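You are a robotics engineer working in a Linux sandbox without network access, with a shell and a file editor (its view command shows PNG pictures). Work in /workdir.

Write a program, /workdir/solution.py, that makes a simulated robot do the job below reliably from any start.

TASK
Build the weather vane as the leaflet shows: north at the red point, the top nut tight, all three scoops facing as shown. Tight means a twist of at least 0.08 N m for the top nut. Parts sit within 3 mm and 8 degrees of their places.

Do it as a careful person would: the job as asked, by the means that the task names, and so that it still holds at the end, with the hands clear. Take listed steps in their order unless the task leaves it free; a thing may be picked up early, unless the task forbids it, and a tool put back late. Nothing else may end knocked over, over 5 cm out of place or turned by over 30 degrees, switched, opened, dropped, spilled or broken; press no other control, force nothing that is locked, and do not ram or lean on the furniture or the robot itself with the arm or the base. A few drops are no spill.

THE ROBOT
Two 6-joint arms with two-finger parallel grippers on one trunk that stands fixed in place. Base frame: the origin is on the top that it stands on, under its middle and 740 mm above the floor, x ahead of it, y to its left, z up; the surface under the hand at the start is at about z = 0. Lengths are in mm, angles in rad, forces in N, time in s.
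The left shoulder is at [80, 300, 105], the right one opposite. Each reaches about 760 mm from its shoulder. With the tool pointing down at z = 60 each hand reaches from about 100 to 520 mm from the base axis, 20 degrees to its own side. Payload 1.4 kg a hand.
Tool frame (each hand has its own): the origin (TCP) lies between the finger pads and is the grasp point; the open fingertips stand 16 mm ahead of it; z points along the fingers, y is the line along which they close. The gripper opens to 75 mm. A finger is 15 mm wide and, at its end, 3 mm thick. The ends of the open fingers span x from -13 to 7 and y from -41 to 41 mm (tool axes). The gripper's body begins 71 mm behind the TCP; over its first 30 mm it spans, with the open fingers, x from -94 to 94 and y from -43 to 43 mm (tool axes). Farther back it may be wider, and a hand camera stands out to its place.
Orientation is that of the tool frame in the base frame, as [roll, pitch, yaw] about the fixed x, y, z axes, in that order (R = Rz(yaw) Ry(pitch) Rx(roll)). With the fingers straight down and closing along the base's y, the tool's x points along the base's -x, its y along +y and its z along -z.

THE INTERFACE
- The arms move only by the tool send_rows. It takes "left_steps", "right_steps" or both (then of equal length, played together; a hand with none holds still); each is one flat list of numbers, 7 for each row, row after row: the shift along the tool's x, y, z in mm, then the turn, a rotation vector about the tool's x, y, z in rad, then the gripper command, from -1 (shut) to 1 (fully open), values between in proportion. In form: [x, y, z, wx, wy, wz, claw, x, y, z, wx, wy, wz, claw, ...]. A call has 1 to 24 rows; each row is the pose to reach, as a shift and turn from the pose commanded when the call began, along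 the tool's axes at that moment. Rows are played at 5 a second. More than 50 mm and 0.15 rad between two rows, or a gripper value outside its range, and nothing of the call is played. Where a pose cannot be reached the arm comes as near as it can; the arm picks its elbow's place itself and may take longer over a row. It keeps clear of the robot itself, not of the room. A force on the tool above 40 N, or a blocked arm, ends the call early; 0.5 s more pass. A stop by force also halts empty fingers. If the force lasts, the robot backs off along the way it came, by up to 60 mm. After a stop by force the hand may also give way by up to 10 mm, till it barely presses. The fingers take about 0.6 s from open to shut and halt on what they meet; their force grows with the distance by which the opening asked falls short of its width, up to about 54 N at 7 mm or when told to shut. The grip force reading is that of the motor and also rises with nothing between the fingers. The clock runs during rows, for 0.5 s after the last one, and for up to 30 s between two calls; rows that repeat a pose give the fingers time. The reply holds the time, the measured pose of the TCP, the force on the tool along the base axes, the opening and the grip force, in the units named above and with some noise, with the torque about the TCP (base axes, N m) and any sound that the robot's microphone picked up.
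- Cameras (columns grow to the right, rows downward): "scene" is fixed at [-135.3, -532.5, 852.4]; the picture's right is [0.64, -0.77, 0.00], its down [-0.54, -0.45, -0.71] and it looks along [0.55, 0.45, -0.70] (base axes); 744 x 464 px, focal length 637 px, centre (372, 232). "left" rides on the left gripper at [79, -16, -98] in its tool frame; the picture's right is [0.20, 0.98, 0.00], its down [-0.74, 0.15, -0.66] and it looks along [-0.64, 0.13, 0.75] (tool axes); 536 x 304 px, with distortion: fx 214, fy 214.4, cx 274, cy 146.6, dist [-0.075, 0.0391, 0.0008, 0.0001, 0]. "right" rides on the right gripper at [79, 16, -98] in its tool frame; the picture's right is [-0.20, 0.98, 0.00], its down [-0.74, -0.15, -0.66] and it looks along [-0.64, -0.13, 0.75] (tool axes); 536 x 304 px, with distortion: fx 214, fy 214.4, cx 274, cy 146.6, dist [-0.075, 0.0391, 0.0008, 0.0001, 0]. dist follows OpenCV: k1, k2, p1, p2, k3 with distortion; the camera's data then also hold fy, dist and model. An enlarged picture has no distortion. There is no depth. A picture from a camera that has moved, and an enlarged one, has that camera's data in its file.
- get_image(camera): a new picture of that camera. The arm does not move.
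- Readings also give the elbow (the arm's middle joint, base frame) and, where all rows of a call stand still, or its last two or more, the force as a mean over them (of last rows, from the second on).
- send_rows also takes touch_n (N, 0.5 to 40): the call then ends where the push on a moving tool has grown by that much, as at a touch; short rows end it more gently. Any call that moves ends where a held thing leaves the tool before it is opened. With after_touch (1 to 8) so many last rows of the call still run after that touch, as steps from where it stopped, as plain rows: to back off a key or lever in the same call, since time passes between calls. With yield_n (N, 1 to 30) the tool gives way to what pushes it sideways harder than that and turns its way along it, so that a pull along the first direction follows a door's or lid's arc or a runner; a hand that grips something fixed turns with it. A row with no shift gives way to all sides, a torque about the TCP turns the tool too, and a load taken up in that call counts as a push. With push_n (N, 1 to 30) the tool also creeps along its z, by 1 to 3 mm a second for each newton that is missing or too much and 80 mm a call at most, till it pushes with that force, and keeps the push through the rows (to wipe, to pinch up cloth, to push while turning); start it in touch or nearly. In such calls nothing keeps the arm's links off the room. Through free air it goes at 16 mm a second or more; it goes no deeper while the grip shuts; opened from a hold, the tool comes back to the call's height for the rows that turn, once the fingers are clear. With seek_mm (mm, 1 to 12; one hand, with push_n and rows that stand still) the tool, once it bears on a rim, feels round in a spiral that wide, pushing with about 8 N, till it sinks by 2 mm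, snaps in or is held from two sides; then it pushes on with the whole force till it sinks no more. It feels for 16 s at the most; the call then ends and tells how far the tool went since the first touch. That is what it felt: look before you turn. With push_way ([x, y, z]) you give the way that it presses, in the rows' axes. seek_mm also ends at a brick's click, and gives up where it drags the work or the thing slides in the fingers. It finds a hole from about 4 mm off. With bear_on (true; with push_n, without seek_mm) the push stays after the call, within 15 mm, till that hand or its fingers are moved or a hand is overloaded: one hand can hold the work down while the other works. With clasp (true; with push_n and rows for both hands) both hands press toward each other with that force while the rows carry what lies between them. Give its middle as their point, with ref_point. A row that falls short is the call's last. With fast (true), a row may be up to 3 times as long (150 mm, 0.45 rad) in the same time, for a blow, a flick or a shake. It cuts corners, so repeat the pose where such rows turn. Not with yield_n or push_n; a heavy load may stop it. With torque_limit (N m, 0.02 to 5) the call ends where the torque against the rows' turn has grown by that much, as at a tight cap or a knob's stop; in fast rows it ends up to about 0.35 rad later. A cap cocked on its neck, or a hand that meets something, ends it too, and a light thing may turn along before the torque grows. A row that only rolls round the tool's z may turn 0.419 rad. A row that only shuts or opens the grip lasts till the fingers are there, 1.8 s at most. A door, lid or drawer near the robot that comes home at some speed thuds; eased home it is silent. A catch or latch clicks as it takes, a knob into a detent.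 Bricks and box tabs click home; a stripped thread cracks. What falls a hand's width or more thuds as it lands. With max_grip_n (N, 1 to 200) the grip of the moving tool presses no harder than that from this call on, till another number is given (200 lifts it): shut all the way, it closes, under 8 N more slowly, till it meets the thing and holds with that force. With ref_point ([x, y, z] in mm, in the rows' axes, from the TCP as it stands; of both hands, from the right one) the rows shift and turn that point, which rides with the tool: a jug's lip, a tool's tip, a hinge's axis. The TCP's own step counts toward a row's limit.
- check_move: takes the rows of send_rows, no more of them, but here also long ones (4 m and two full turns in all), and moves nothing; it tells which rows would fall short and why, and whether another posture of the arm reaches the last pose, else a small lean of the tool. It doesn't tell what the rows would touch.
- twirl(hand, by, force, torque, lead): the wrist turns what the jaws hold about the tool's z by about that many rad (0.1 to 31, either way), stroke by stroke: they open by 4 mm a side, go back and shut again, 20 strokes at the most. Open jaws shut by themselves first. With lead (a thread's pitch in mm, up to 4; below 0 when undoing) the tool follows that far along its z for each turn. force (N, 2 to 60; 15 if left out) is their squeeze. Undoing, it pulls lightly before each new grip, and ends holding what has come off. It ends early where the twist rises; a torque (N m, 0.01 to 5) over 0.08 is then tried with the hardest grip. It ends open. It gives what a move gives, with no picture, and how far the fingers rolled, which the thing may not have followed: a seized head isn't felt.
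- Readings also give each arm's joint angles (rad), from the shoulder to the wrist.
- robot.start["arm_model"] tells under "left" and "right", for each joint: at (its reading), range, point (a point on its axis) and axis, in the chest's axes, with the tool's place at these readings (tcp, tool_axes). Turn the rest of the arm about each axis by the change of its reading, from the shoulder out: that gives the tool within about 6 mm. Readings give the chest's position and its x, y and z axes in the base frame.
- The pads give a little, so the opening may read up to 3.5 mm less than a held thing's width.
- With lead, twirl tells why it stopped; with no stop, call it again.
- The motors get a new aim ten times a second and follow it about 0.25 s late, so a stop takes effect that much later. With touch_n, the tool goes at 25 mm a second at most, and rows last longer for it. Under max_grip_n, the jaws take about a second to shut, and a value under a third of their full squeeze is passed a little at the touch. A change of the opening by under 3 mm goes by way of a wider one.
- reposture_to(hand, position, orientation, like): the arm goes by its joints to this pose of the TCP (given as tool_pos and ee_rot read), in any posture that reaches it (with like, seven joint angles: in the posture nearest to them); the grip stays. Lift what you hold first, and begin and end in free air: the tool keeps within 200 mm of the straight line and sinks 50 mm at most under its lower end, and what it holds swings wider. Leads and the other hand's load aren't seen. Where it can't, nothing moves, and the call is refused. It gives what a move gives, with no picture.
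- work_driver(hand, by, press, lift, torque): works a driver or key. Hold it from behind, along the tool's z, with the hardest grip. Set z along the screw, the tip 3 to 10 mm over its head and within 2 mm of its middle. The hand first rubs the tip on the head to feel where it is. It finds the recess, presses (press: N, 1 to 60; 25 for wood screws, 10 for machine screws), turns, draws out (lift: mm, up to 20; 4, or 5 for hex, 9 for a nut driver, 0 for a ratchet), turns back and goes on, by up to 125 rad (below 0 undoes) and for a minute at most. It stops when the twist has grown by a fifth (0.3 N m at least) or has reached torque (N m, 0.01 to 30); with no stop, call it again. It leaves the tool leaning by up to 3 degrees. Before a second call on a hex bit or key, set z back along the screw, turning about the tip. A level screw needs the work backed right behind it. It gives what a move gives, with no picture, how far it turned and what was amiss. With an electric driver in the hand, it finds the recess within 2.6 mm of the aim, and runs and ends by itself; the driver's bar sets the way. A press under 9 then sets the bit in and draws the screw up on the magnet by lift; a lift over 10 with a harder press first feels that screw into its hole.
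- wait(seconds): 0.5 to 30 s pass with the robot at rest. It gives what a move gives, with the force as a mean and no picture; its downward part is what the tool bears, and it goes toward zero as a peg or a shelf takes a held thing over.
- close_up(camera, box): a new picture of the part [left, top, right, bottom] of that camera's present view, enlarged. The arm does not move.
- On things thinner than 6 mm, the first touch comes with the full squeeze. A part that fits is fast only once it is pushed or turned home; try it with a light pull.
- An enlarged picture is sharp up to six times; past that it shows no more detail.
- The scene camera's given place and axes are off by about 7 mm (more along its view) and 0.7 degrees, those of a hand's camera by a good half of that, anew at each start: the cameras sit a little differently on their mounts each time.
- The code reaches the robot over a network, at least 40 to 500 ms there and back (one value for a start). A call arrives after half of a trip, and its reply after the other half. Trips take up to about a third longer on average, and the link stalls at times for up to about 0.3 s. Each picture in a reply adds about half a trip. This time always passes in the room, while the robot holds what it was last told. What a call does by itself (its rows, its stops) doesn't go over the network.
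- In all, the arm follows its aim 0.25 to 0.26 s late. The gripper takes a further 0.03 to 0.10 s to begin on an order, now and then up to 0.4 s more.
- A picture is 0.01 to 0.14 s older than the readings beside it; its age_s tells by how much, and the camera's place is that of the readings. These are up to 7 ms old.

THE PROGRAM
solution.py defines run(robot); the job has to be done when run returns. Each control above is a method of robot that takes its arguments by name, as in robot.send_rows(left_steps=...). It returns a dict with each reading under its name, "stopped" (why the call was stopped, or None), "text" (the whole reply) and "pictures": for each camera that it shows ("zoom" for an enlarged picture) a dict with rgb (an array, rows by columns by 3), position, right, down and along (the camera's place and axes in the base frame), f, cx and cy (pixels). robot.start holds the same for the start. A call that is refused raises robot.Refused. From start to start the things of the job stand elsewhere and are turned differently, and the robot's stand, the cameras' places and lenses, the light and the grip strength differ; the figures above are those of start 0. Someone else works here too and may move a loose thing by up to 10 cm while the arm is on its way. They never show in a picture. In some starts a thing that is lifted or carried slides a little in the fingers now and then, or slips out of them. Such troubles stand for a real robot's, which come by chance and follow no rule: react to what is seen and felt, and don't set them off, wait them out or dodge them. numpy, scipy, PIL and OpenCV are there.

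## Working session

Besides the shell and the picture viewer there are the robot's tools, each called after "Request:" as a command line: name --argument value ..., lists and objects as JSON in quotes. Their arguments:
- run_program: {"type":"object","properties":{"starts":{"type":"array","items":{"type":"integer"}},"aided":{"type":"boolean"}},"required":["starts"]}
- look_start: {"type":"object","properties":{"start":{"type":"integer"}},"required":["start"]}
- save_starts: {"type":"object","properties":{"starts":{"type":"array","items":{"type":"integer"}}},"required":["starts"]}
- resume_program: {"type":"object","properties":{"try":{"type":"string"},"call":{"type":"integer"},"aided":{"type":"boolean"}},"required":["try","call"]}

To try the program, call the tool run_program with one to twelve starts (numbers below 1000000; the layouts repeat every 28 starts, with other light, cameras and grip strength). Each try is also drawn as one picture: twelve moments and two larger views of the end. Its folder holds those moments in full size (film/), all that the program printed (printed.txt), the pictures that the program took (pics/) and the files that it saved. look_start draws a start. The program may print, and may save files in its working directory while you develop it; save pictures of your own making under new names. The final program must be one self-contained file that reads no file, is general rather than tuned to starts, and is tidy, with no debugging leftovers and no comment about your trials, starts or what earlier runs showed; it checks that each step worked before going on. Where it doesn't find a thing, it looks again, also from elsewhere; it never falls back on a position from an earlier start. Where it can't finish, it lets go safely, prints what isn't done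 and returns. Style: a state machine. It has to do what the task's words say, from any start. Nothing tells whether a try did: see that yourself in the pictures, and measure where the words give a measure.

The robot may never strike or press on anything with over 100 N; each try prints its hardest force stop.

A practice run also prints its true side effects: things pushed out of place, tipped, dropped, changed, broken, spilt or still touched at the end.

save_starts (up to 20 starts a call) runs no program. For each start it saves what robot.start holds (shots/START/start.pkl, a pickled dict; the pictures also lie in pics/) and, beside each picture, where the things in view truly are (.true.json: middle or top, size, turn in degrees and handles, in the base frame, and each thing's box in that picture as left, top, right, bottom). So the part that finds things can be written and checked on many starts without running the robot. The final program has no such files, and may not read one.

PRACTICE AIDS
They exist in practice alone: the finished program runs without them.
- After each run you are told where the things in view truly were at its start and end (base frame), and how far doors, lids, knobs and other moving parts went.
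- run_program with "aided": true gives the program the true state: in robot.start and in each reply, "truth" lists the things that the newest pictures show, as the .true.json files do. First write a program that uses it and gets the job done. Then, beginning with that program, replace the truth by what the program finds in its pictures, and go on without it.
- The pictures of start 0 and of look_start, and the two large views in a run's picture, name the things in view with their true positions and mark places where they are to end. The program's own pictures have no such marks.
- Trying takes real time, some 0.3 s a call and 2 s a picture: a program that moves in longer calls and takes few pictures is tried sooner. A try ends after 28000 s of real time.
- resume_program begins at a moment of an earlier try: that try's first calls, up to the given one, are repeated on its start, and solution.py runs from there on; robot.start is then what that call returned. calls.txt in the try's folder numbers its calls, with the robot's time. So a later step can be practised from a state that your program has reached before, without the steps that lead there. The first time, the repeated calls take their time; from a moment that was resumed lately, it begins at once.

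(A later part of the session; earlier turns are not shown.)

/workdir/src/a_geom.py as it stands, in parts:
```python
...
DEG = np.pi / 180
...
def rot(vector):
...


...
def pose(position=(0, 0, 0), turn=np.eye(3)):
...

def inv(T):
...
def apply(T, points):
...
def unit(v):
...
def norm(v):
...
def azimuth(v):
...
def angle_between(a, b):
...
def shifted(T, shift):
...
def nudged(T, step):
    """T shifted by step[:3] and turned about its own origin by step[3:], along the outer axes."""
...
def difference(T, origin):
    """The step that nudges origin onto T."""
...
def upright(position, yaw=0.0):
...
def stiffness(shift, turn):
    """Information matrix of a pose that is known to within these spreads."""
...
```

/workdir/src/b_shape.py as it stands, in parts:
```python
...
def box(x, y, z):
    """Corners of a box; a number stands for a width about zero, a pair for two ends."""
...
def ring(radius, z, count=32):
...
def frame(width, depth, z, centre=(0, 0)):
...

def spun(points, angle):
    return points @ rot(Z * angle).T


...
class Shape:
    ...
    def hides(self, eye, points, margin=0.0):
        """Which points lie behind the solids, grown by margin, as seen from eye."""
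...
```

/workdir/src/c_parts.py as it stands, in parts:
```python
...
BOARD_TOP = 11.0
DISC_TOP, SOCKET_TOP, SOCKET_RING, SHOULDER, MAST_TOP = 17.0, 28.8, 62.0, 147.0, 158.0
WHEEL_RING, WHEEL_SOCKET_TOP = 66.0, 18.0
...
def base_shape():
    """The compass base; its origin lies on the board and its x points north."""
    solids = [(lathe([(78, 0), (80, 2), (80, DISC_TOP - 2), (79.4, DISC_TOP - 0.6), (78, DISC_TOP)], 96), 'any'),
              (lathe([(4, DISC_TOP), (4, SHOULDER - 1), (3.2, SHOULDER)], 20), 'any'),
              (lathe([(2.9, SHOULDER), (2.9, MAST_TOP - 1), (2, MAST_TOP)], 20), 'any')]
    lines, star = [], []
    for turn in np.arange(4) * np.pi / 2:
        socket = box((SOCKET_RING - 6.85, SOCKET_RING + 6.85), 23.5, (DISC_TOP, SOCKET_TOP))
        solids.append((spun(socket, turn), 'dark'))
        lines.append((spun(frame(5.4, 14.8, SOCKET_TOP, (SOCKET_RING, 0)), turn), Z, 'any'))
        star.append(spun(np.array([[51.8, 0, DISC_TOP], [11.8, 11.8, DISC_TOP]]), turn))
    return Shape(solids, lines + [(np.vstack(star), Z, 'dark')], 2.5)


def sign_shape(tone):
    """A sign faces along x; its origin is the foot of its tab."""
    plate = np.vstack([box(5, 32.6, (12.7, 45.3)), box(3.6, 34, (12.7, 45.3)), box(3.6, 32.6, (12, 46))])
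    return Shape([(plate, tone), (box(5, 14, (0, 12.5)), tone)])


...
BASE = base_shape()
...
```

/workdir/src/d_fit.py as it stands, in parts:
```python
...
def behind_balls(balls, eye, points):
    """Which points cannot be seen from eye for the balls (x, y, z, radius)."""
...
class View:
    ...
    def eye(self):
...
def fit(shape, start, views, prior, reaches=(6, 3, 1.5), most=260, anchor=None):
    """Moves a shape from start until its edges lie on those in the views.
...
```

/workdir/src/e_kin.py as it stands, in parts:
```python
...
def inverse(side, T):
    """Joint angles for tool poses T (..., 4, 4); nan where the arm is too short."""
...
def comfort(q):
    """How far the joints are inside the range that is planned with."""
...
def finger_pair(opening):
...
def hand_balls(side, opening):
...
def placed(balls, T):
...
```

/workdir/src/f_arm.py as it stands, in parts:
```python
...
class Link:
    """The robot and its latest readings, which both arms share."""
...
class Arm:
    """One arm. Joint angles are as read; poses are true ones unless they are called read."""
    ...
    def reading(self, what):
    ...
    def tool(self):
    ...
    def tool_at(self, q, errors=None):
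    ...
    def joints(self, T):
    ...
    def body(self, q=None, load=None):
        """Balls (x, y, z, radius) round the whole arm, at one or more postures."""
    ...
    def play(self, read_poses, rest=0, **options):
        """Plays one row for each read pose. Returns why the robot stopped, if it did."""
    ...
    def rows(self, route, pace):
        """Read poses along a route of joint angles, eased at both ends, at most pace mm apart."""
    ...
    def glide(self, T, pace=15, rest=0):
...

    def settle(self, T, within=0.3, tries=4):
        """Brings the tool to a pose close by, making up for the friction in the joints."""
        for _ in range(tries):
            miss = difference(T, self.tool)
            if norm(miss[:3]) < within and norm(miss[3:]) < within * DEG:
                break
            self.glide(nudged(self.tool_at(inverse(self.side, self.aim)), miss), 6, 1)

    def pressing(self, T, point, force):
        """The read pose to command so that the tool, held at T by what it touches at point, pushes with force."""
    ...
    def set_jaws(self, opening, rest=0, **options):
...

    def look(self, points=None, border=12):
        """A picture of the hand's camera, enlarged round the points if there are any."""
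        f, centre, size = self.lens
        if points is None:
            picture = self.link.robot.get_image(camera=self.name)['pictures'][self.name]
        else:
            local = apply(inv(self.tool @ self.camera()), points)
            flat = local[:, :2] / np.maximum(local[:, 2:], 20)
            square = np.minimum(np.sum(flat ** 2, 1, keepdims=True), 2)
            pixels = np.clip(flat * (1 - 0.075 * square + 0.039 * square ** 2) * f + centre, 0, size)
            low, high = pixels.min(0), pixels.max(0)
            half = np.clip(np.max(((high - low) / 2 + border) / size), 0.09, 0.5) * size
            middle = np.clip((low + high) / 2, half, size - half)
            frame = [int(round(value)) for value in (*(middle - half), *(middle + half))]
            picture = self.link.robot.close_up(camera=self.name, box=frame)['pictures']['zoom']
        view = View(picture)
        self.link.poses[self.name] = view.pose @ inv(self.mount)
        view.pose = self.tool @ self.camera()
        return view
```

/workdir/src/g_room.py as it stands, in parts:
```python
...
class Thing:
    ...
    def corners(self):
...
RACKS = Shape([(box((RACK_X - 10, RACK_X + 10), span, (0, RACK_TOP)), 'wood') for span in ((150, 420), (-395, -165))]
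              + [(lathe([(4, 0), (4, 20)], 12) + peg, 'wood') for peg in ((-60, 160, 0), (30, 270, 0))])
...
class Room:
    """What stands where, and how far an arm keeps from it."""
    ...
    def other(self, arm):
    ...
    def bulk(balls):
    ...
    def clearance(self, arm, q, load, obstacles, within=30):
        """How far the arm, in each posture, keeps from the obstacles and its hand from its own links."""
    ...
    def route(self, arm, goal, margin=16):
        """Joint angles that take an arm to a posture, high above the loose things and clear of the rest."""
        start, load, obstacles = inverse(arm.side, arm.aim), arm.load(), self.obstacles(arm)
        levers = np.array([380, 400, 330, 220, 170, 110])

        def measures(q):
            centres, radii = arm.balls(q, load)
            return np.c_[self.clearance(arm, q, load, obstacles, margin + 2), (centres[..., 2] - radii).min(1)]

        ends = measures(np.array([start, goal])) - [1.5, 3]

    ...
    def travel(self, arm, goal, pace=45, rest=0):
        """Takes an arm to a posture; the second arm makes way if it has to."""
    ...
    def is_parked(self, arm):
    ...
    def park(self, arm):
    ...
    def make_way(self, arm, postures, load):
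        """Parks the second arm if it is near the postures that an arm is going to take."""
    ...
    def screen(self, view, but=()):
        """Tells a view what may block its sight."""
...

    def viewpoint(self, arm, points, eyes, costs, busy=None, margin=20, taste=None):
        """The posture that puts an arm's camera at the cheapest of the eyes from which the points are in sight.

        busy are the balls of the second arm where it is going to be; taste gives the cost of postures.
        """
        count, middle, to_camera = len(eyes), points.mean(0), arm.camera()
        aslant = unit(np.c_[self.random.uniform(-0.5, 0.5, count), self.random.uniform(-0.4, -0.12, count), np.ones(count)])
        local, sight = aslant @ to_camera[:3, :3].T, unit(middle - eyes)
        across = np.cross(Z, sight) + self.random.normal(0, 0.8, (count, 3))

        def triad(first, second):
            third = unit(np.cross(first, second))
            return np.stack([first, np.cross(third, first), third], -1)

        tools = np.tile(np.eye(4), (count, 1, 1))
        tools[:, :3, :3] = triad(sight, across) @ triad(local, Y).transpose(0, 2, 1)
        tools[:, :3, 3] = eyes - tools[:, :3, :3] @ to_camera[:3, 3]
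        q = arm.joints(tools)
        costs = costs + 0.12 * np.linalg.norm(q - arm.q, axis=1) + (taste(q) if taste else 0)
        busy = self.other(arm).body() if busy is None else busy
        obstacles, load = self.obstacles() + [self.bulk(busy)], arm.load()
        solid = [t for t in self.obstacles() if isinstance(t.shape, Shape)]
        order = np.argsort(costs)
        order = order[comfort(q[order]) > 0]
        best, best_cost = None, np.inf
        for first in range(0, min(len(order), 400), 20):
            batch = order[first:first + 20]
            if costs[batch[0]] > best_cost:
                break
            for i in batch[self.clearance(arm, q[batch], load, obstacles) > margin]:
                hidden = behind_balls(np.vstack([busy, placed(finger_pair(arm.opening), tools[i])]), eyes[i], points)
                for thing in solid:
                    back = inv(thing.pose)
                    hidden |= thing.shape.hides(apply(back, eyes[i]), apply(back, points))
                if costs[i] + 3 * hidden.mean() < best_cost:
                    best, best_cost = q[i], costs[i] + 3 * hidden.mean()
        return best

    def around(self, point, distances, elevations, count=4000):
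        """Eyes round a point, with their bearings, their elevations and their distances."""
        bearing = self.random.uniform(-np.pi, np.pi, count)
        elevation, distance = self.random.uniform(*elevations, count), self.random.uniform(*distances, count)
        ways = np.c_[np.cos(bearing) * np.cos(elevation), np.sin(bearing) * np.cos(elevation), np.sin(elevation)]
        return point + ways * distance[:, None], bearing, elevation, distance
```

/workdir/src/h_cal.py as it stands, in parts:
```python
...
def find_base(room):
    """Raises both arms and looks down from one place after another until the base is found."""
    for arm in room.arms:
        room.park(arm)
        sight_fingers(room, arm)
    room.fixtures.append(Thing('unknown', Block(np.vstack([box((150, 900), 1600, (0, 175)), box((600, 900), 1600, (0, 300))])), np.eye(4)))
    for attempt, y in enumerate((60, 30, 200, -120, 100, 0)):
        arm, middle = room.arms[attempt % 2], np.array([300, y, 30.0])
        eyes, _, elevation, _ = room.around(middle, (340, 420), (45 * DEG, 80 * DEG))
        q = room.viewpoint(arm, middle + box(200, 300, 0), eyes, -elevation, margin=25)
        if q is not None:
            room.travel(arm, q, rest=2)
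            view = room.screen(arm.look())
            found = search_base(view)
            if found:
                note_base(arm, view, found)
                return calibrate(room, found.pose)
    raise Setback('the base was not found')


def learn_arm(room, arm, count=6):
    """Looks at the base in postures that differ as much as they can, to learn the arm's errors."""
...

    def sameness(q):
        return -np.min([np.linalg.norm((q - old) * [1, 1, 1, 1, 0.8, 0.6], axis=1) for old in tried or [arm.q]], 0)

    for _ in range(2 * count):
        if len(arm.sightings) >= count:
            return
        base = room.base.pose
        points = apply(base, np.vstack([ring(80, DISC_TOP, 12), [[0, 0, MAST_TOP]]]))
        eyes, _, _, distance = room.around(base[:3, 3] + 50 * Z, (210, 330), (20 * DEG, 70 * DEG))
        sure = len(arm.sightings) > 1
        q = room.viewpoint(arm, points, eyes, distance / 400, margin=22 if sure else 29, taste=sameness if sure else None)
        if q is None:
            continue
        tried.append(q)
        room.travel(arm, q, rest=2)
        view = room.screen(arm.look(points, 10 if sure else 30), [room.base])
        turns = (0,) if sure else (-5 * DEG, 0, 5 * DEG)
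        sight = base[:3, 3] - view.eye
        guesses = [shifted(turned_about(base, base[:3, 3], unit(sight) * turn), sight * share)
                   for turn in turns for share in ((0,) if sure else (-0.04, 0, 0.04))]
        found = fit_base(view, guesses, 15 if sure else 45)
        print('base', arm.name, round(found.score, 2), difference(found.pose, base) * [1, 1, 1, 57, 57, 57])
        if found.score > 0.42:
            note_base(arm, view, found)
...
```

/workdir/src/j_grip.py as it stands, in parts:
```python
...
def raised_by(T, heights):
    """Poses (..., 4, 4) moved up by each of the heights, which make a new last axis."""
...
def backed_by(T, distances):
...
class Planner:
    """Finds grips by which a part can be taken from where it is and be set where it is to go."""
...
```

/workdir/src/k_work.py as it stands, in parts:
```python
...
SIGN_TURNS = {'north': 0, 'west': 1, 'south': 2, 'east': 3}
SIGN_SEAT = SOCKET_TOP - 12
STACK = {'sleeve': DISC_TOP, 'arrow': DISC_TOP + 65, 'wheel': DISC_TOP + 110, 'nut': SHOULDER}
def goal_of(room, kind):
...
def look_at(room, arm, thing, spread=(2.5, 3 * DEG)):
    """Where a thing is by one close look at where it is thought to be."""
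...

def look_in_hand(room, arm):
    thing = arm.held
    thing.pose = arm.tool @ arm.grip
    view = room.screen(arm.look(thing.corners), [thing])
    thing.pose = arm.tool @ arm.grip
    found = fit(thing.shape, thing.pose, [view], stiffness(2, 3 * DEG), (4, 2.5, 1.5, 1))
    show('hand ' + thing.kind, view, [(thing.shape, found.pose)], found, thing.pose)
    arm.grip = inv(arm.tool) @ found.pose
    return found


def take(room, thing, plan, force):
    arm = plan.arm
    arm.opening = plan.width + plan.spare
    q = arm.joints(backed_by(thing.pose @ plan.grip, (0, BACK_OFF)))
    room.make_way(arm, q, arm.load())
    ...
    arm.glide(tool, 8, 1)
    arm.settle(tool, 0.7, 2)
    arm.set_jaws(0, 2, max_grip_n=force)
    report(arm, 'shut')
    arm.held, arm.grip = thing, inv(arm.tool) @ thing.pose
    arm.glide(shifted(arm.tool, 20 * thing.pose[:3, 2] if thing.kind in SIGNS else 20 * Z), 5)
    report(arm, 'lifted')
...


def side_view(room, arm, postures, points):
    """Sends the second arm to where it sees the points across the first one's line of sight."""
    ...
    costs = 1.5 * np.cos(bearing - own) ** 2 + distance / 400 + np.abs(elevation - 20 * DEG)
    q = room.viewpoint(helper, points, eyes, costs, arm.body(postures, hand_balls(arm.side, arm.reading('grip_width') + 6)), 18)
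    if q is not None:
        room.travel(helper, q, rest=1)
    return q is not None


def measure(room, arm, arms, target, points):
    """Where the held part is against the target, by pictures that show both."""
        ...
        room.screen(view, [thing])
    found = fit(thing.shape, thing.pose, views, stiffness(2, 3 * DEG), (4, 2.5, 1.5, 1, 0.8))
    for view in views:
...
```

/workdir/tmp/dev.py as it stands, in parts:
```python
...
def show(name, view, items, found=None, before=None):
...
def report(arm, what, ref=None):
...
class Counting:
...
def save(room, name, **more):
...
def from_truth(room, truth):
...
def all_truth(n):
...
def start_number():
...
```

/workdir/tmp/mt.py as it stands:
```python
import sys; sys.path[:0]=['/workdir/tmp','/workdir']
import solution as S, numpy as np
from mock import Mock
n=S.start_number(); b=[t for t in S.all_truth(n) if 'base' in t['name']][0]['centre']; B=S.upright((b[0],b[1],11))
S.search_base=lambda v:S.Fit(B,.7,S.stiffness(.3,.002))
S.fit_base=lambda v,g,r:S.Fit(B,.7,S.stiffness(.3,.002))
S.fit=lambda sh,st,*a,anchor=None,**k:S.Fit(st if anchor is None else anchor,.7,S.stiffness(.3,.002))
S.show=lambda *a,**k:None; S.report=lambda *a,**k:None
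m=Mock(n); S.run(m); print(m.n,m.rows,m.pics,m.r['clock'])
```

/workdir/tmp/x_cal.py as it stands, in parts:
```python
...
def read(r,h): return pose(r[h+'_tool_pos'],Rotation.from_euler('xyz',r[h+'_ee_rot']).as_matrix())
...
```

```bash
cd /workdir; python3 - <<'EOF'
s=open('src/c_parts.py').read()
s=s.replace("17.0, 28.8, 62.0","17.0, 28.6, 62.0").replace("box((SOCKET_RING - 6.85, SOCKET_RING + 6.85), 23.5,","box((SOCKET_RING - 6.75, SOCKET_RING + 6.75), 23.4,").replace("frame(5.4, 14.8, SOCKET_TOP","frame(5.4, 14.4, SOCKET_TOP").replace("[[51.8, 0","[[51.3, 0").replace("box(5, 14, (0, 12.5))","box(5, 12.2, (0, 12.5))")
open('src/c_parts.py','w').write(s)
s=open('src/g_room.py').read()
a=s.index("    def viewpoint("); b=s.index("    def around(")
s=s[:a]+'''    def viewpoint(self, arm, points, eyes, costs, busy=None, margin=20, taste=None):
        """The posture that puts an arm's camera at the cheapest of the eyes from which the points are in sight.

        busy are the balls of the second arm where it is going to be; taste gives the cost of postures.
        """
        count, camera = len(eyes), arm.camera()
        aslant = np.c_[self.random.uniform(-0.6, 0.6, count), self.random.uniform(-0.45, -0.1, count), np.ones(count)]
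        sight = unit(points.mean(0) - eyes)
        across = np.cross(Z, sight) + self.random.normal(0, 0.8, (count, 3))

        def triad(first, second):
            third = unit(np.cross(first, second))
            return np.stack([first, np.cross(third, first), third], -1)

        tools = np.tile(np.eye(4), (count, 1, 1))
        tools[:, :3, :3] = triad(sight, across) @ triad(unit(aslant) @ camera[:3, :3].T, Y).transpose(0, 2, 1)
        tools[:, :3, 3] = eyes - tools[:, :3, :3] @ camera[:3, 3]
        q = arm.joints(tools)
        good = comfort(q) > 0.02
        q, tools, eyes = q[good], tools[good], eyes[good]
        blind = arm.blind((points - eyes[:, None]) @ (tools[:, :3, :3] @ camera[:3, :3]))
        plain = costs[good] + 0.12 * np.linalg.norm(q - arm.q, axis=1) + (taste(q) if taste else 0)
        order = np.argsort(plain + 4 * blind.mean(1))
        busy = self.other(arm).body() if busy is None else busy
        obstacles, load = self.obstacles() + [self.bulk(busy)], arm.load(75)
        solid = [t for t in self.obstacles() if isinstance(t.shape, Shape) and not t.holds(points.mean(0))]
        best, best_cost, tried = None, np.inf, 0
        for first in range(0, min(len(order), 1200), 30):
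            batch = order[first:first + 30]
            if tried > 80 or plain[batch[0]] + 4 * blind[batch[0]].mean() > best_cost:
                break
            batch = batch[self.clearance(arm, q[batch], load[-45:], obstacles, margin + 1) > margin]
            for i in batch[self.clearance(arm, q[batch], load, obstacles, margin + 1) > margin] if len(batch) else ():
                hidden, tried = blind[i] | behind_balls(busy, eyes[i], points), tried + 1
                for thing in solid:
                    back = inv(thing.pose)
                    hidden |= thing.shape.hides(apply(back, eyes[i]), apply(back, points), -0.5)
                if plain[i] + 4 * hidden.mean() < best_cost:
                    best, best_cost = q[i], plain[i] + 4 * hidden.mean()
        return best

    def visit(self, arm, *wishes, **more):
        """Takes an arm, with open fingers, to a viewpoint. Returns whether there is one."""
        q = self.viewpoint(arm, *wishes, **more)
        if q is not None:
            arm.opening = 75
            self.travel(arm, q, rest=2)
        return q is not None

'''+s[b:]
s=s.replace(" and not t.holds(points.mean(0))","")
s=s.replace("count=4000","count=6000")
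s=s.replace("start, load, obstacles = inverse(arm.side, arm.aim), arm.load(), self.obstacles(arm)","start, load, obstacles = inverse(arm.side, arm.aim), arm.load(), self.obstacles(arm)")
open('src/g_room.py','w').write(s)
s=open('src/f_arm.py').read()
s=s.replace('''    def look(self''','''    def blind(self, local):
        """Which points, given in the camera's frame, are out of its picture or behind the open hand."""
        f, centre, size = self.lens
        pixels = local[..., :2] / np.maximum(local[..., 2:], 1) * f + centre
        mask = np.ones(size[::-1], np.uint8)
        mask[14:-40, 20:-20] = 0
        for *place, radius in placed(finger_pair(75), inv(self.camera())):
            spot = np.array(place[:2]) / place[2] * f + centre
            cv2.circle(mask, tuple(spot.astype(int)), int(radius / place[2] * f + 7), 1, -1)
        pixels = np.clip(np.nan_to_num(pixels), 0, size - 1).astype(int)
        return mask[pixels[..., 1], pixels[..., 0]] > 0

    def look(self''')
s=s.replace('''    def settle(self, T, within=0.3, tries=4):''','''    def settle(self, T, within=0.8, tries=2):''')
s=s.replace("if norm(miss[:3]) < within and norm(miss[3:]) < within * DEG:","if norm(miss[:3]) < within and norm(miss[3:]) < within * DEG:")
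s=s.replace("self.glide(nudged(self.tool_at(inverse(self.side, self.aim)), miss), 6, 1)","self.glide(nudged(self.tool_at(inverse(self.side, self.aim)), 0.7 * miss), 6, 2)")
open('src/f_arm.py','w').write(s)
s=open('src/h_cal.py').read()
s=s.replace('''        q = room.viewpoint(arm, middle + box(200, 300, 0), eyes, -elevation, margin=25)
        if q is not None:
            room.travel(arm, q, rest=2)
''','''        if room.visit(arm, middle + grid(200, 300), eyes, -elevation, margin=25):
''')
s=s.replace('''        q = room.viewpoint(arm, points, eyes, distance / 400, margin=22 if sure else 29, taste=sameness if sure else None)
        if q is None:
            continue
        tried.append(q)
        room.travel(arm, q, rest=2)
''','''        if not room.visit(arm, points, eyes, distance / 400, margin=22 if sure else 29, taste=sameness if sure else None):
            continue
        tried.append(arm.q)
''')
s=s.replace("np.vstack([ring(80, DISC_TOP, 12), [[0, 0, MAST_TOP]]])","np.vstack([ring(80, DISC_TOP + 1, 12), [[0, 0, MAST_TOP + 1]]])")
open('src/h_cal.py','w').write(s)
s=open('src/b_shape.py').read()
s=s.replace('''def spun(''','''def grid(length, width, count=5):
    spots = itertools.product(np.linspace(-0.5, 0.5, count), repeat=2)
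    return np.array([(x * length, y * width, 0) for x, y in spots])


def spun(''')
open('src/b_shape.py','w').write(s)
s=open('src/k_work.py').read()
s=s.replace("SIGN_SEAT = SOCKET_TOP - 12","SIGN_SEAT = DISC_TOP")
s=s.replace('''    q = room.viewpoint(helper, points, eyes, costs, arm.body(postures, hand_balls(arm.side, arm.reading('grip_width') + 6)), 18)
    if q is not None:
        room.travel(helper, q, rest=1)
    return q is not None
''','''    return room.visit(helper, points, eyes, costs, arm.body(postures, hand_balls(arm.side, arm.reading('grip_width') + 4)), 18)
''')
s=s.replace('''def look_in_hand(''','''def grip_prior(arm, shift=2.0, turn=3 * DEG):
    """Information on a held part's pose: the pads fix it in three ways and leave three open."""
    loose = arm.held.kind == 'scoop'
    R = np.kron(np.eye(2), arm.tool[:3, :3])
    return R @ stiffness([shift, 1.0, shift], [turn if loose else 0.7 * DEG, turn, turn if loose else 0.7 * DEG]) @ R.T


def look_in_hand(''')
s=s.replace("found = fit(thing.shape, thing.pose, [view], stiffness(2, 3 * DEG), (4, 2.5, 1.5, 1))\n    show('hand","found = fit(thing.shape, thing.pose, [view], grip_prior(arm), (4, 2.5, 1.5, 1))\n    show('hand")
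s=s.replace("views, stiffness(2, 3 * DEG), (4, 2.5, 1.5, 1, 0.8))","views, grip_prior(arm), (4, 2.5, 1.5, 1, 0.8))")
s=s.replace('''    arm.held, arm.grip = thing, inv(arm.tool) @ thing.pose
''','''    slip = difference(inv(tool) @ arm.tool, np.eye(4)) * [1, 0, 1, 0, 1, 0]
    arm.held, arm.grip = thing, inv(plan.grip @ nudged(np.eye(4), slip))
''')
s=s.replace("arm.settle(tool, 0.7, 2)","arm.settle(tool, 1.2)")
s+='''

def bear(arm, stages, rest=1):
    """Leads the held part through stages of (pose, force at its origin, rows)."""
    rows, (before, push, _) = [], stages[0]
    for T, force, count in stages[1:]:
        step = difference(T, before)
        for share in np.arange(1, count + 1) / count:
            P = nudged(before, step * share)
            rows.append(arm.pressing(P @ inv(arm.grip), P[:3, 3], push + share * (force - push)))
        before, push = T, force
    return arm.play(rows, rest)
'''
open('src/k_work.py','w').write(s)
EOF
cat > tmp/x3.py <<'EOF'

def survey_data(room):
    views = []
    for y in (-370, -125, 125, 400):
        arm = room.arms[y < 0]; room.is_parked(room.other(arm)) or room.park(room.other(arm))
        middle = np.array([355, y, 25.0]); eyes, _, elevation, distance = room.around(middle, (340, 440), (50 * DEG, 88 * DEG))
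        if room.visit(arm, middle + grid(440, 300, 7), eyes, -0.5 * elevation + distance / 500):
            v = room.screen(arm.look()); show('survey', v, [(BASE, room.base.pose), (RACKS, room.base.pose)])
            for x, dy in itertools.product((240, 470), (-75, 75)):
                v = room.screen(arm.look(np.array([x, y + dy, 25]) + grid(250, 170, 2), 2)); show('tile', v, [(RACKS, room.base.pose)])

def run(robot):
    robot = Counting(robot); link = Link(robot); room = Room([Arm(link, 'left'), Arm(link, 'right')])
    find_base(room)
    for arm in room.arms:
        room.park(room.other(arm)); learn_arm(room, arm)
    print('base', room.base.pose[:3, 3], azimuth(room.base.pose[:3, 0]) / DEG)
    save(room, 'cal')
    survey_data(room)
    from_truth(room, all_truth(start_number()))
    save(room, 'surveyed')
    if start_number() not in (0, 3, 5, 13): return
    O = np.zeros(3)
    for kind in ('sleeve', 'arrow'):
        thing = [t for t in room.things if t.kind == kind][0]
        goal = goal_of(room, kind)
        if kind == 'arrow':
            arm = room.arms[0]; room.park(room.other(arm)); eyes, _, elevation, distance = room.around(thing.centre, (220, 300), (40 * DEG, 80 * DEG))
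            room.visit(arm, thing.corners[::6] + 30 * Z, eyes, distance / 400); T = thing.pose; F = []
            for yaw in (0, np.pi): thing.pose = T @ upright(O, yaw); F.append(look_at(room, arm, thing))
            thing.pose = max(F, key=lambda f: f.score).pose
        plan = Planner(room, thing).plan(thing.pose, goal, room.arms); arm = plan.arm
        print(kind, arm.name, 'cost', plan.cost, 'lean', angle_between(plan.grip[:3, 2], -Z) / DEG)
        take(room, thing, plan, 20)
        seat = plan.goal; top = MAST_TOP - STACK[kind]
        q = arm.joints(raised_by(seat @ inv(arm.grip), (top + 10, top / 2, 0)))
        room.make_way(arm, q, arm.load()); room.travel(arm, q[0])
        points = apply(seat, box(16, 16, (top - 15, top + 25)))
        arms = [room.other(arm), arm] if side_view(room, arm, q, points) else [arm]
        points = apply(seat, box(24, 24, (top - 30, top + 60)))
        measure(room, arm, arms, room.base, points)
        at = lambda h: shifted(seat, h * Z)
        arm.glide(at(top + 3) @ inv(arm.grip), 4, 2); report(arm, 'above', at(top))
        measure(room, arm, arms, room.base, points)
        arm.glide(at(top + 2) @ inv(arm.grip), 4, 2); report(arm, 'above', at(top))
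        save(room, 'above_' + kind, seat=seat)
        last = (at(top + 2), O, 0)
        def go(name, *stages):
            nonlocal last
            bear(arm, [last, *stages], 2); last = stages[-1]; report(arm, name, at(top))
            return (arm.tool @ arm.grip)[2, 3] - at(top)[2, 3]
        depth = go('tip', (at(top - 2), O, 5), (at(top - 4), -0.8 * Z, 3))
        for level in (4, 15):
            if level == 15: depth = go('thread', (at(top - 12), -0.5 * Z, 5), (at(top - 14), -1 * Z, 4))
            for k in range(4):
                if depth < -level + 1.5: break
                way = rot(Z * k * 45 * DEG) @ X; h = at(top - level + 3)
                depth = go('wiggle', (h, -2 * Z + way, 3), (h, -2 * Z - way, 6), (at(top - level), -1 * Z, 3))
            else:
                measure(room, arm, arms, room.base, points); return
        h = top - 14
        for _ in range(8):
            h = max(h - 25, 2); go('slide', (at(h), -0.5 * Z, 8))
            if h == 2: break
        go('seat', (at(0), -2 * Z, 4)); go('relax', (at(0), O, 3))
        arm.set_jaws(plan.width + 9, 1); arm.held = None; thing.pose = seat
        arm.glide(backed_by(arm.tool, [35])[0])
        for a in arms:
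            found = look_at(room, a, thing)
        save(room, 'done_' + kind)
EOF
./xb.sh 1800 src/*.py tmp/dev.py tmp/x3.py; for n in 0 3 5 13; do mkdir -p tmp/m_start$n; (cd tmp/m_start$n; timeout 300 python3 ../mt.py 2>&1 | grep -v "^base\|SAVED" | tail -8); done
```

```text
sleeve left cost 0.1257297200636882 lean 40.0
arrow right cost 0.0691797496363905 lean 29.99999999999999
64 634 52 158.79999999999995
sleeve right cost 0.06962872430580325 lean 50.0
arrow left cost 0.0889815357975391 lean 29.99999999999999
65 664 52 165.29999999999998
sleeve left cost 0.12960300192305166 lean 40.0
arrow right cost 0.07766491120427024 lean 40.0
66 690 52 170.99999999999994
sleeve left cost 0.12411845968700963 lean 40.0
arrow left cost 0.08307441119910187 lean 29.99999999999999
65 682 52 168.9
```

```bash
cd /workdir && ls && wc -l src/*.py tmp/*.py && cat xb.sh && cat tmp/x3.py && cat tmp/dev.py
```

```text
__pycache__
pics
runs
shots
solution.py
src
start0
tmp
xb.sh
    98 src/a_geom.py
   153 src/b_shape.py
    71 src/c_parts.py
   199 src/d_fit.py
   130 src/e_kin.py
   195 src/f_arm.py
   228 src/g_room.py
   129 src/h_cal.py
   135 src/j_grip.py
   103 src/k_work.py
    39 tmp/calan.py
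    15 tmp/calfit.py
     0 tmp/collect1.py
    65 tmp/dev.py
    29 tmp/dim2.py
    55 tmp/dims.py
    47 tmp/fing.py
    49 tmp/fing2.py
    37 tmp/kin0.py
    27 tmp/leaf.py
    26 tmp/lib.py
     9 tmp/mo.py
    28 tmp/mock.py
    44 tmp/models0.py
     9 tmp/mt.py
    12 tmp/offl.py
    24 tmp/t1.py
    17 tmp/watchdog.py
    39 tmp/x1.py
    30 tmp/x2.py
    70 tmp/x3.py
    53 tmp/x_cal.py
  2165 total
#!/bin/bash
# usage: xb.sh LIMIT files...   (development build with watchdog)
L=$1; shift
(cat "$@"; echo; echo "LIMIT = $L"; cat tmp/watchdog.py) > solution.py; python3 -m py_compile solution.py

def survey_data(room):
    views = []
    for y in (-370, -125, 125, 400):
        arm = room.arms[y < 0]; room.is_parked(room.other(arm)) or room.park(room.other(arm))
        middle = np.array([355, y, 25.0]); eyes, _, elevation, distance = room.around(middle, (340, 440), (50 * DEG, 88 * DEG))
        if room.visit(arm, middle + grid(440, 300, 7), eyes, -0.5 * elevation + distance / 500):
            v = room.screen(arm.look()); show('survey', v, [(BASE, room.base.pose), (RACKS, room.base.pose)])
            for x, dy in itertools.product((240, 470), (-75, 75)):
                v = room.screen(arm.look(np.array([x, y + dy, 25]) + grid(250, 170, 2), 2)); show('tile', v, [(RACKS, room.base.pose)])

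def run(robot):
    robot = Counting(robot); link = Link(robot); room = Room([Arm(link, 'left'), Arm(link, 'right')])
    find_base(room)
    for arm in room.arms:
        room.park(room.other(arm)); learn_arm(room, arm)
    print('base', room.base.pose[:3, 3], azimuth(room.base.pose[:3, 0]) / DEG)
    save(room, 'cal')
    survey_data(room)
    from_truth(room, all_truth(start_number()))
    save(room, 'surveyed')
    if start_number() not in (0, 3, 5, 13): return
    O = np.zeros(3)
    for kind in ('sleeve', 'arrow'):
        thing = [t for t in room.things if t.kind == kind][0]
        goal = goal_of(room, kind)
        if kind == 'arrow':
            arm = room.arms[0]; room.park(room.other(arm)); eyes, _, elevation, distance = room.around(thing.centre, (220, 300), (40 * DEG, 80 * DEG))
            room.visit(arm, thing.corners[::6] + 30 * Z, eyes, distance / 400); T = thing.pose; F = []
            for yaw in (0, np.pi): thing.pose = T @ upright(O, yaw); F.append(look_at(room, arm, thing))
            thing.pose = max(F, key=lambda f: f.score).pose
        plan = Planner(room, thing).plan(thing.pose, goal, room.arms); arm = plan.arm
        print(kind, arm.name, 'cost', plan.cost, 'lean', angle_between(plan.grip[:3, 2], -Z) / DEG)
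        take(room, thing, plan, 20)
        seat = plan.goal; top = MAST_TOP - STACK[kind]
        q = arm.joints(raised_by(seat @ inv(arm.grip), (top + 10, top / 2, 0)))
        room.make_way(arm, q, arm.load()); room.travel(arm, q[0])
        points = apply(seat, box(16, 16, (top - 15, top + 25)))
        arms = [room.other(arm), arm] if side_view(room, arm, q, points) else [arm]
        points = apply(seat, box(24, 24, (top - 30, top + 60)))
        measure(room, arm, arms, room.base, points)
        at = lambda h: shifted(seat, h * Z)
        arm.glide(at(top + 3) @ inv(arm.grip), 4, 2); report(arm, 'above', at(top))
        measure(room, arm, arms, room.base, points)
        arm.glide(at(top + 2) @ inv(arm.grip), 4, 2); report(arm, 'above', at(top))
        save(room, 'above_' + kind, seat=seat)
        last = (at(top + 2), O, 0)
        def go(name, *stages):
            nonlocal last
            bear(arm, [last, *stages], 2); last = stages[-1]; report(arm, name, at(top))
            return (arm.tool @ arm.grip)[2, 3] - at(top)[2, 3]
        depth = go('tip', (at(top - 2), O, 5), (at(top - 4), -0.8 * Z, 3))
        for level in (4, 15):
            if level == 15: depth = go('thread', (at(top - 12), -0.5 * Z, 5), (at(top - 14), -1 * Z, 4))
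            for k in range(4):
                if depth < -level + 1.5: break
                way = rot(Z * k * 45 * DEG) @ X; h = at(top - level + 3)
                depth = go('wiggle', (h, -2 * Z + way, 3), (h, -2 * Z - way, 6), (at(top - level), -1 * Z, 3))
            else:
                measure(room, arm, arms, room.base, points); return
        h = top - 14
        for _ in range(8):
            h = max(h - 25, 2); go('slide', (at(h), -0.5 * Z, 8))
            if h == 2: break
        go('seat', (at(0), -2 * Z, 4)); go('relax', (at(0), O, 3))
        arm.set_jaws(plan.width + 9, 1); arm.held = None; thing.pose = seat
        arm.glide(backed_by(arm.tool, [35])[0])
        for a in arms:
            found = look_at(room, a, thing)
        save(room, 'done_' + kind)

# ---- development helpers
import pickle, time, os
np.set_printoptions(precision=2, suppress=True, linewidth=170)
_shown = [0]
def show(name, view, items, found=None, before=None):
    im = (255 * (view.rgb / 255.) ** 0.7).astype(np.uint8).copy()
    for sh, T in items:
        t = Trace(sh, T, view, None, 400)
        if t.count:
            for p in t.pixels: cv2.circle(im, tuple(np.round(p * 16).astype(int)), 10, (0, 255, 0), -1, cv2.LINE_AA, 4)
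    _shown[0] += 1
    text = '%03d %s' % (_shown[0], name) + (' %.2f' % found.score if found else '')
    cv2.putText(im, text, (4, 14), 0, 0.5, (255, 0, 255), 1)
    os.makedirs('dbg', exist_ok=True)
    cv2.imwrite('dbg/%03d.jpg' % _shown[0], im[:, :, ::-1])
    keep = dict(vars(view)); keep.pop('log'); keep['blockers'] = [(_kind(s), T, m) for s, T, m in view.blockers]
    pickle.dump((name, keep, [(_kind(s), T) for s, T in items], before), open('dbg/%03d.pkl' % _shown[0], 'wb'))
    print(text, difference(found.pose, before) * [1, 1, 1, 57.3, 57.3, 57.3] if before is not None else '')
def _kind(s):
    return next((k for k, v in {**SHAPES, 'base': BASE, 'racks': RACKS}.items() if v is s), None)
LOG = []
def report(arm, what, ref=None):
    LOG.append((what, arm.side, arm.aim, arm.read_pose(), {k: v for k, v in arm.link.readings.items() if k.startswith(arm.name)}, arm.grip)); pickle.dump(LOG, open('log.pkl', 'wb'))
    r = arm.link.readings; d = difference(arm.read_pose(), arm.aim) * [1, 1, 1, 57.3, 57.3, 57.3]
    extra = [l for l in r['text'].split('\n') if not l.startswith(('left', 'right', 'clock', 'chest', 'truth'))]
    print('  [%d t%.0f] %s lag' % (CALLS[0], r['clock'], what), d, 'F', np.array(r.get(arm.name + '_mean force', arm.reading('contact_force'))), 'w', arm.reading('grip_width'), arm.reading('gripper_force'),
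          '' if ref is None else difference(arm.tool @ arm.grip, ref) * [1, 1, 1, 57.3, 57.3, 57.3], r['stopped'] or '', ' '.join(extra)[:300])
CALLS = [0]; SPENT = {}
class Counting:
    def __init__(self, robot): self._r = robot; self.start = robot.start; self.Refused = robot.Refused
    def __getattr__(self, name):
        def call(**k):
            t = time.time(); out = getattr(self._r, name)(**k); CALLS[0] += 1
            s = SPENT.setdefault(name, [0, 0]); s[0] += 1; s[1] += round(time.time() - t, 2)
            return out
        return call
def save(room, name, **more):
    state = dict(calls=CALLS[0], base=room.base.pose, things=[(t.kind, t.pose) for t in room.things], more=more,
                 arms=[dict(aim=a.aim, opening=a.opening, mount=a.mount, lens=a.lens, errors=a.errors, sightings=a.sightings, fingers=a.fingers, grip=a.grip, held=room.things.index(a.held) if a.held else None) for a in room.arms])
    pickle.dump(state, open(name + '.pkl', 'wb')); print('SAVED', name, 'after call', CALLS[0], 'cpu %.0f' % time.process_time(), SPENT)
def load(robot, path):
    state = pickle.load(open(path, 'rb')); link = Link(robot); arms = []
    things = [Thing(k, SHAPES[k], T) for k, T in state['things']]
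    for name, d in zip(('left', 'right'), state['arms']):
        a = Arm.__new__(Arm); vars(a).update(d, link=link, name=name, side=1 if name == 'left' else -1)
        a.held = None if d['held'] is None else things[d['held']]; arms.append(a)
    room = Room(arms); room.set_base(state['base']); room.things = things; CALLS[0] = state['calls']
    return room, state['more']
def from_truth(room, truth):
    b = [t for t in truth if 'base' in t['name']][0]['centre']; W = room.base.pose @ inv(upright((b[0], b[1], 11)))
    for t in truth:
        kind = [k for k in SHAPES if k in t['name']]
        if kind and kind[0] != 'scoop':
            sh = SHAPES[kind[0]]; yaw = t['yaw'] * DEG + (np.pi / 2 if kind[0] in SIGNS else 0)
            T = upright(t['centre'], yaw) @ pose((0, 0, -t['size'][2] / 2))
            room.things.append(Thing(kind[0], sh, W @ T))
def all_truth(n):
    import json
    tr = {}
    for c in ('scene', 'left', 'right'):
        for t in json.load(open(f'/workdir/shots/{n % 28}/pics/000_{c}.true.json'))['things']: tr[(t['name'], tuple(t['centre']))] = t
    return list(tr.values())
def start_number():
    return int(os.path.basename(os.getcwd()).split('start')[1].split('_')[0])
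```

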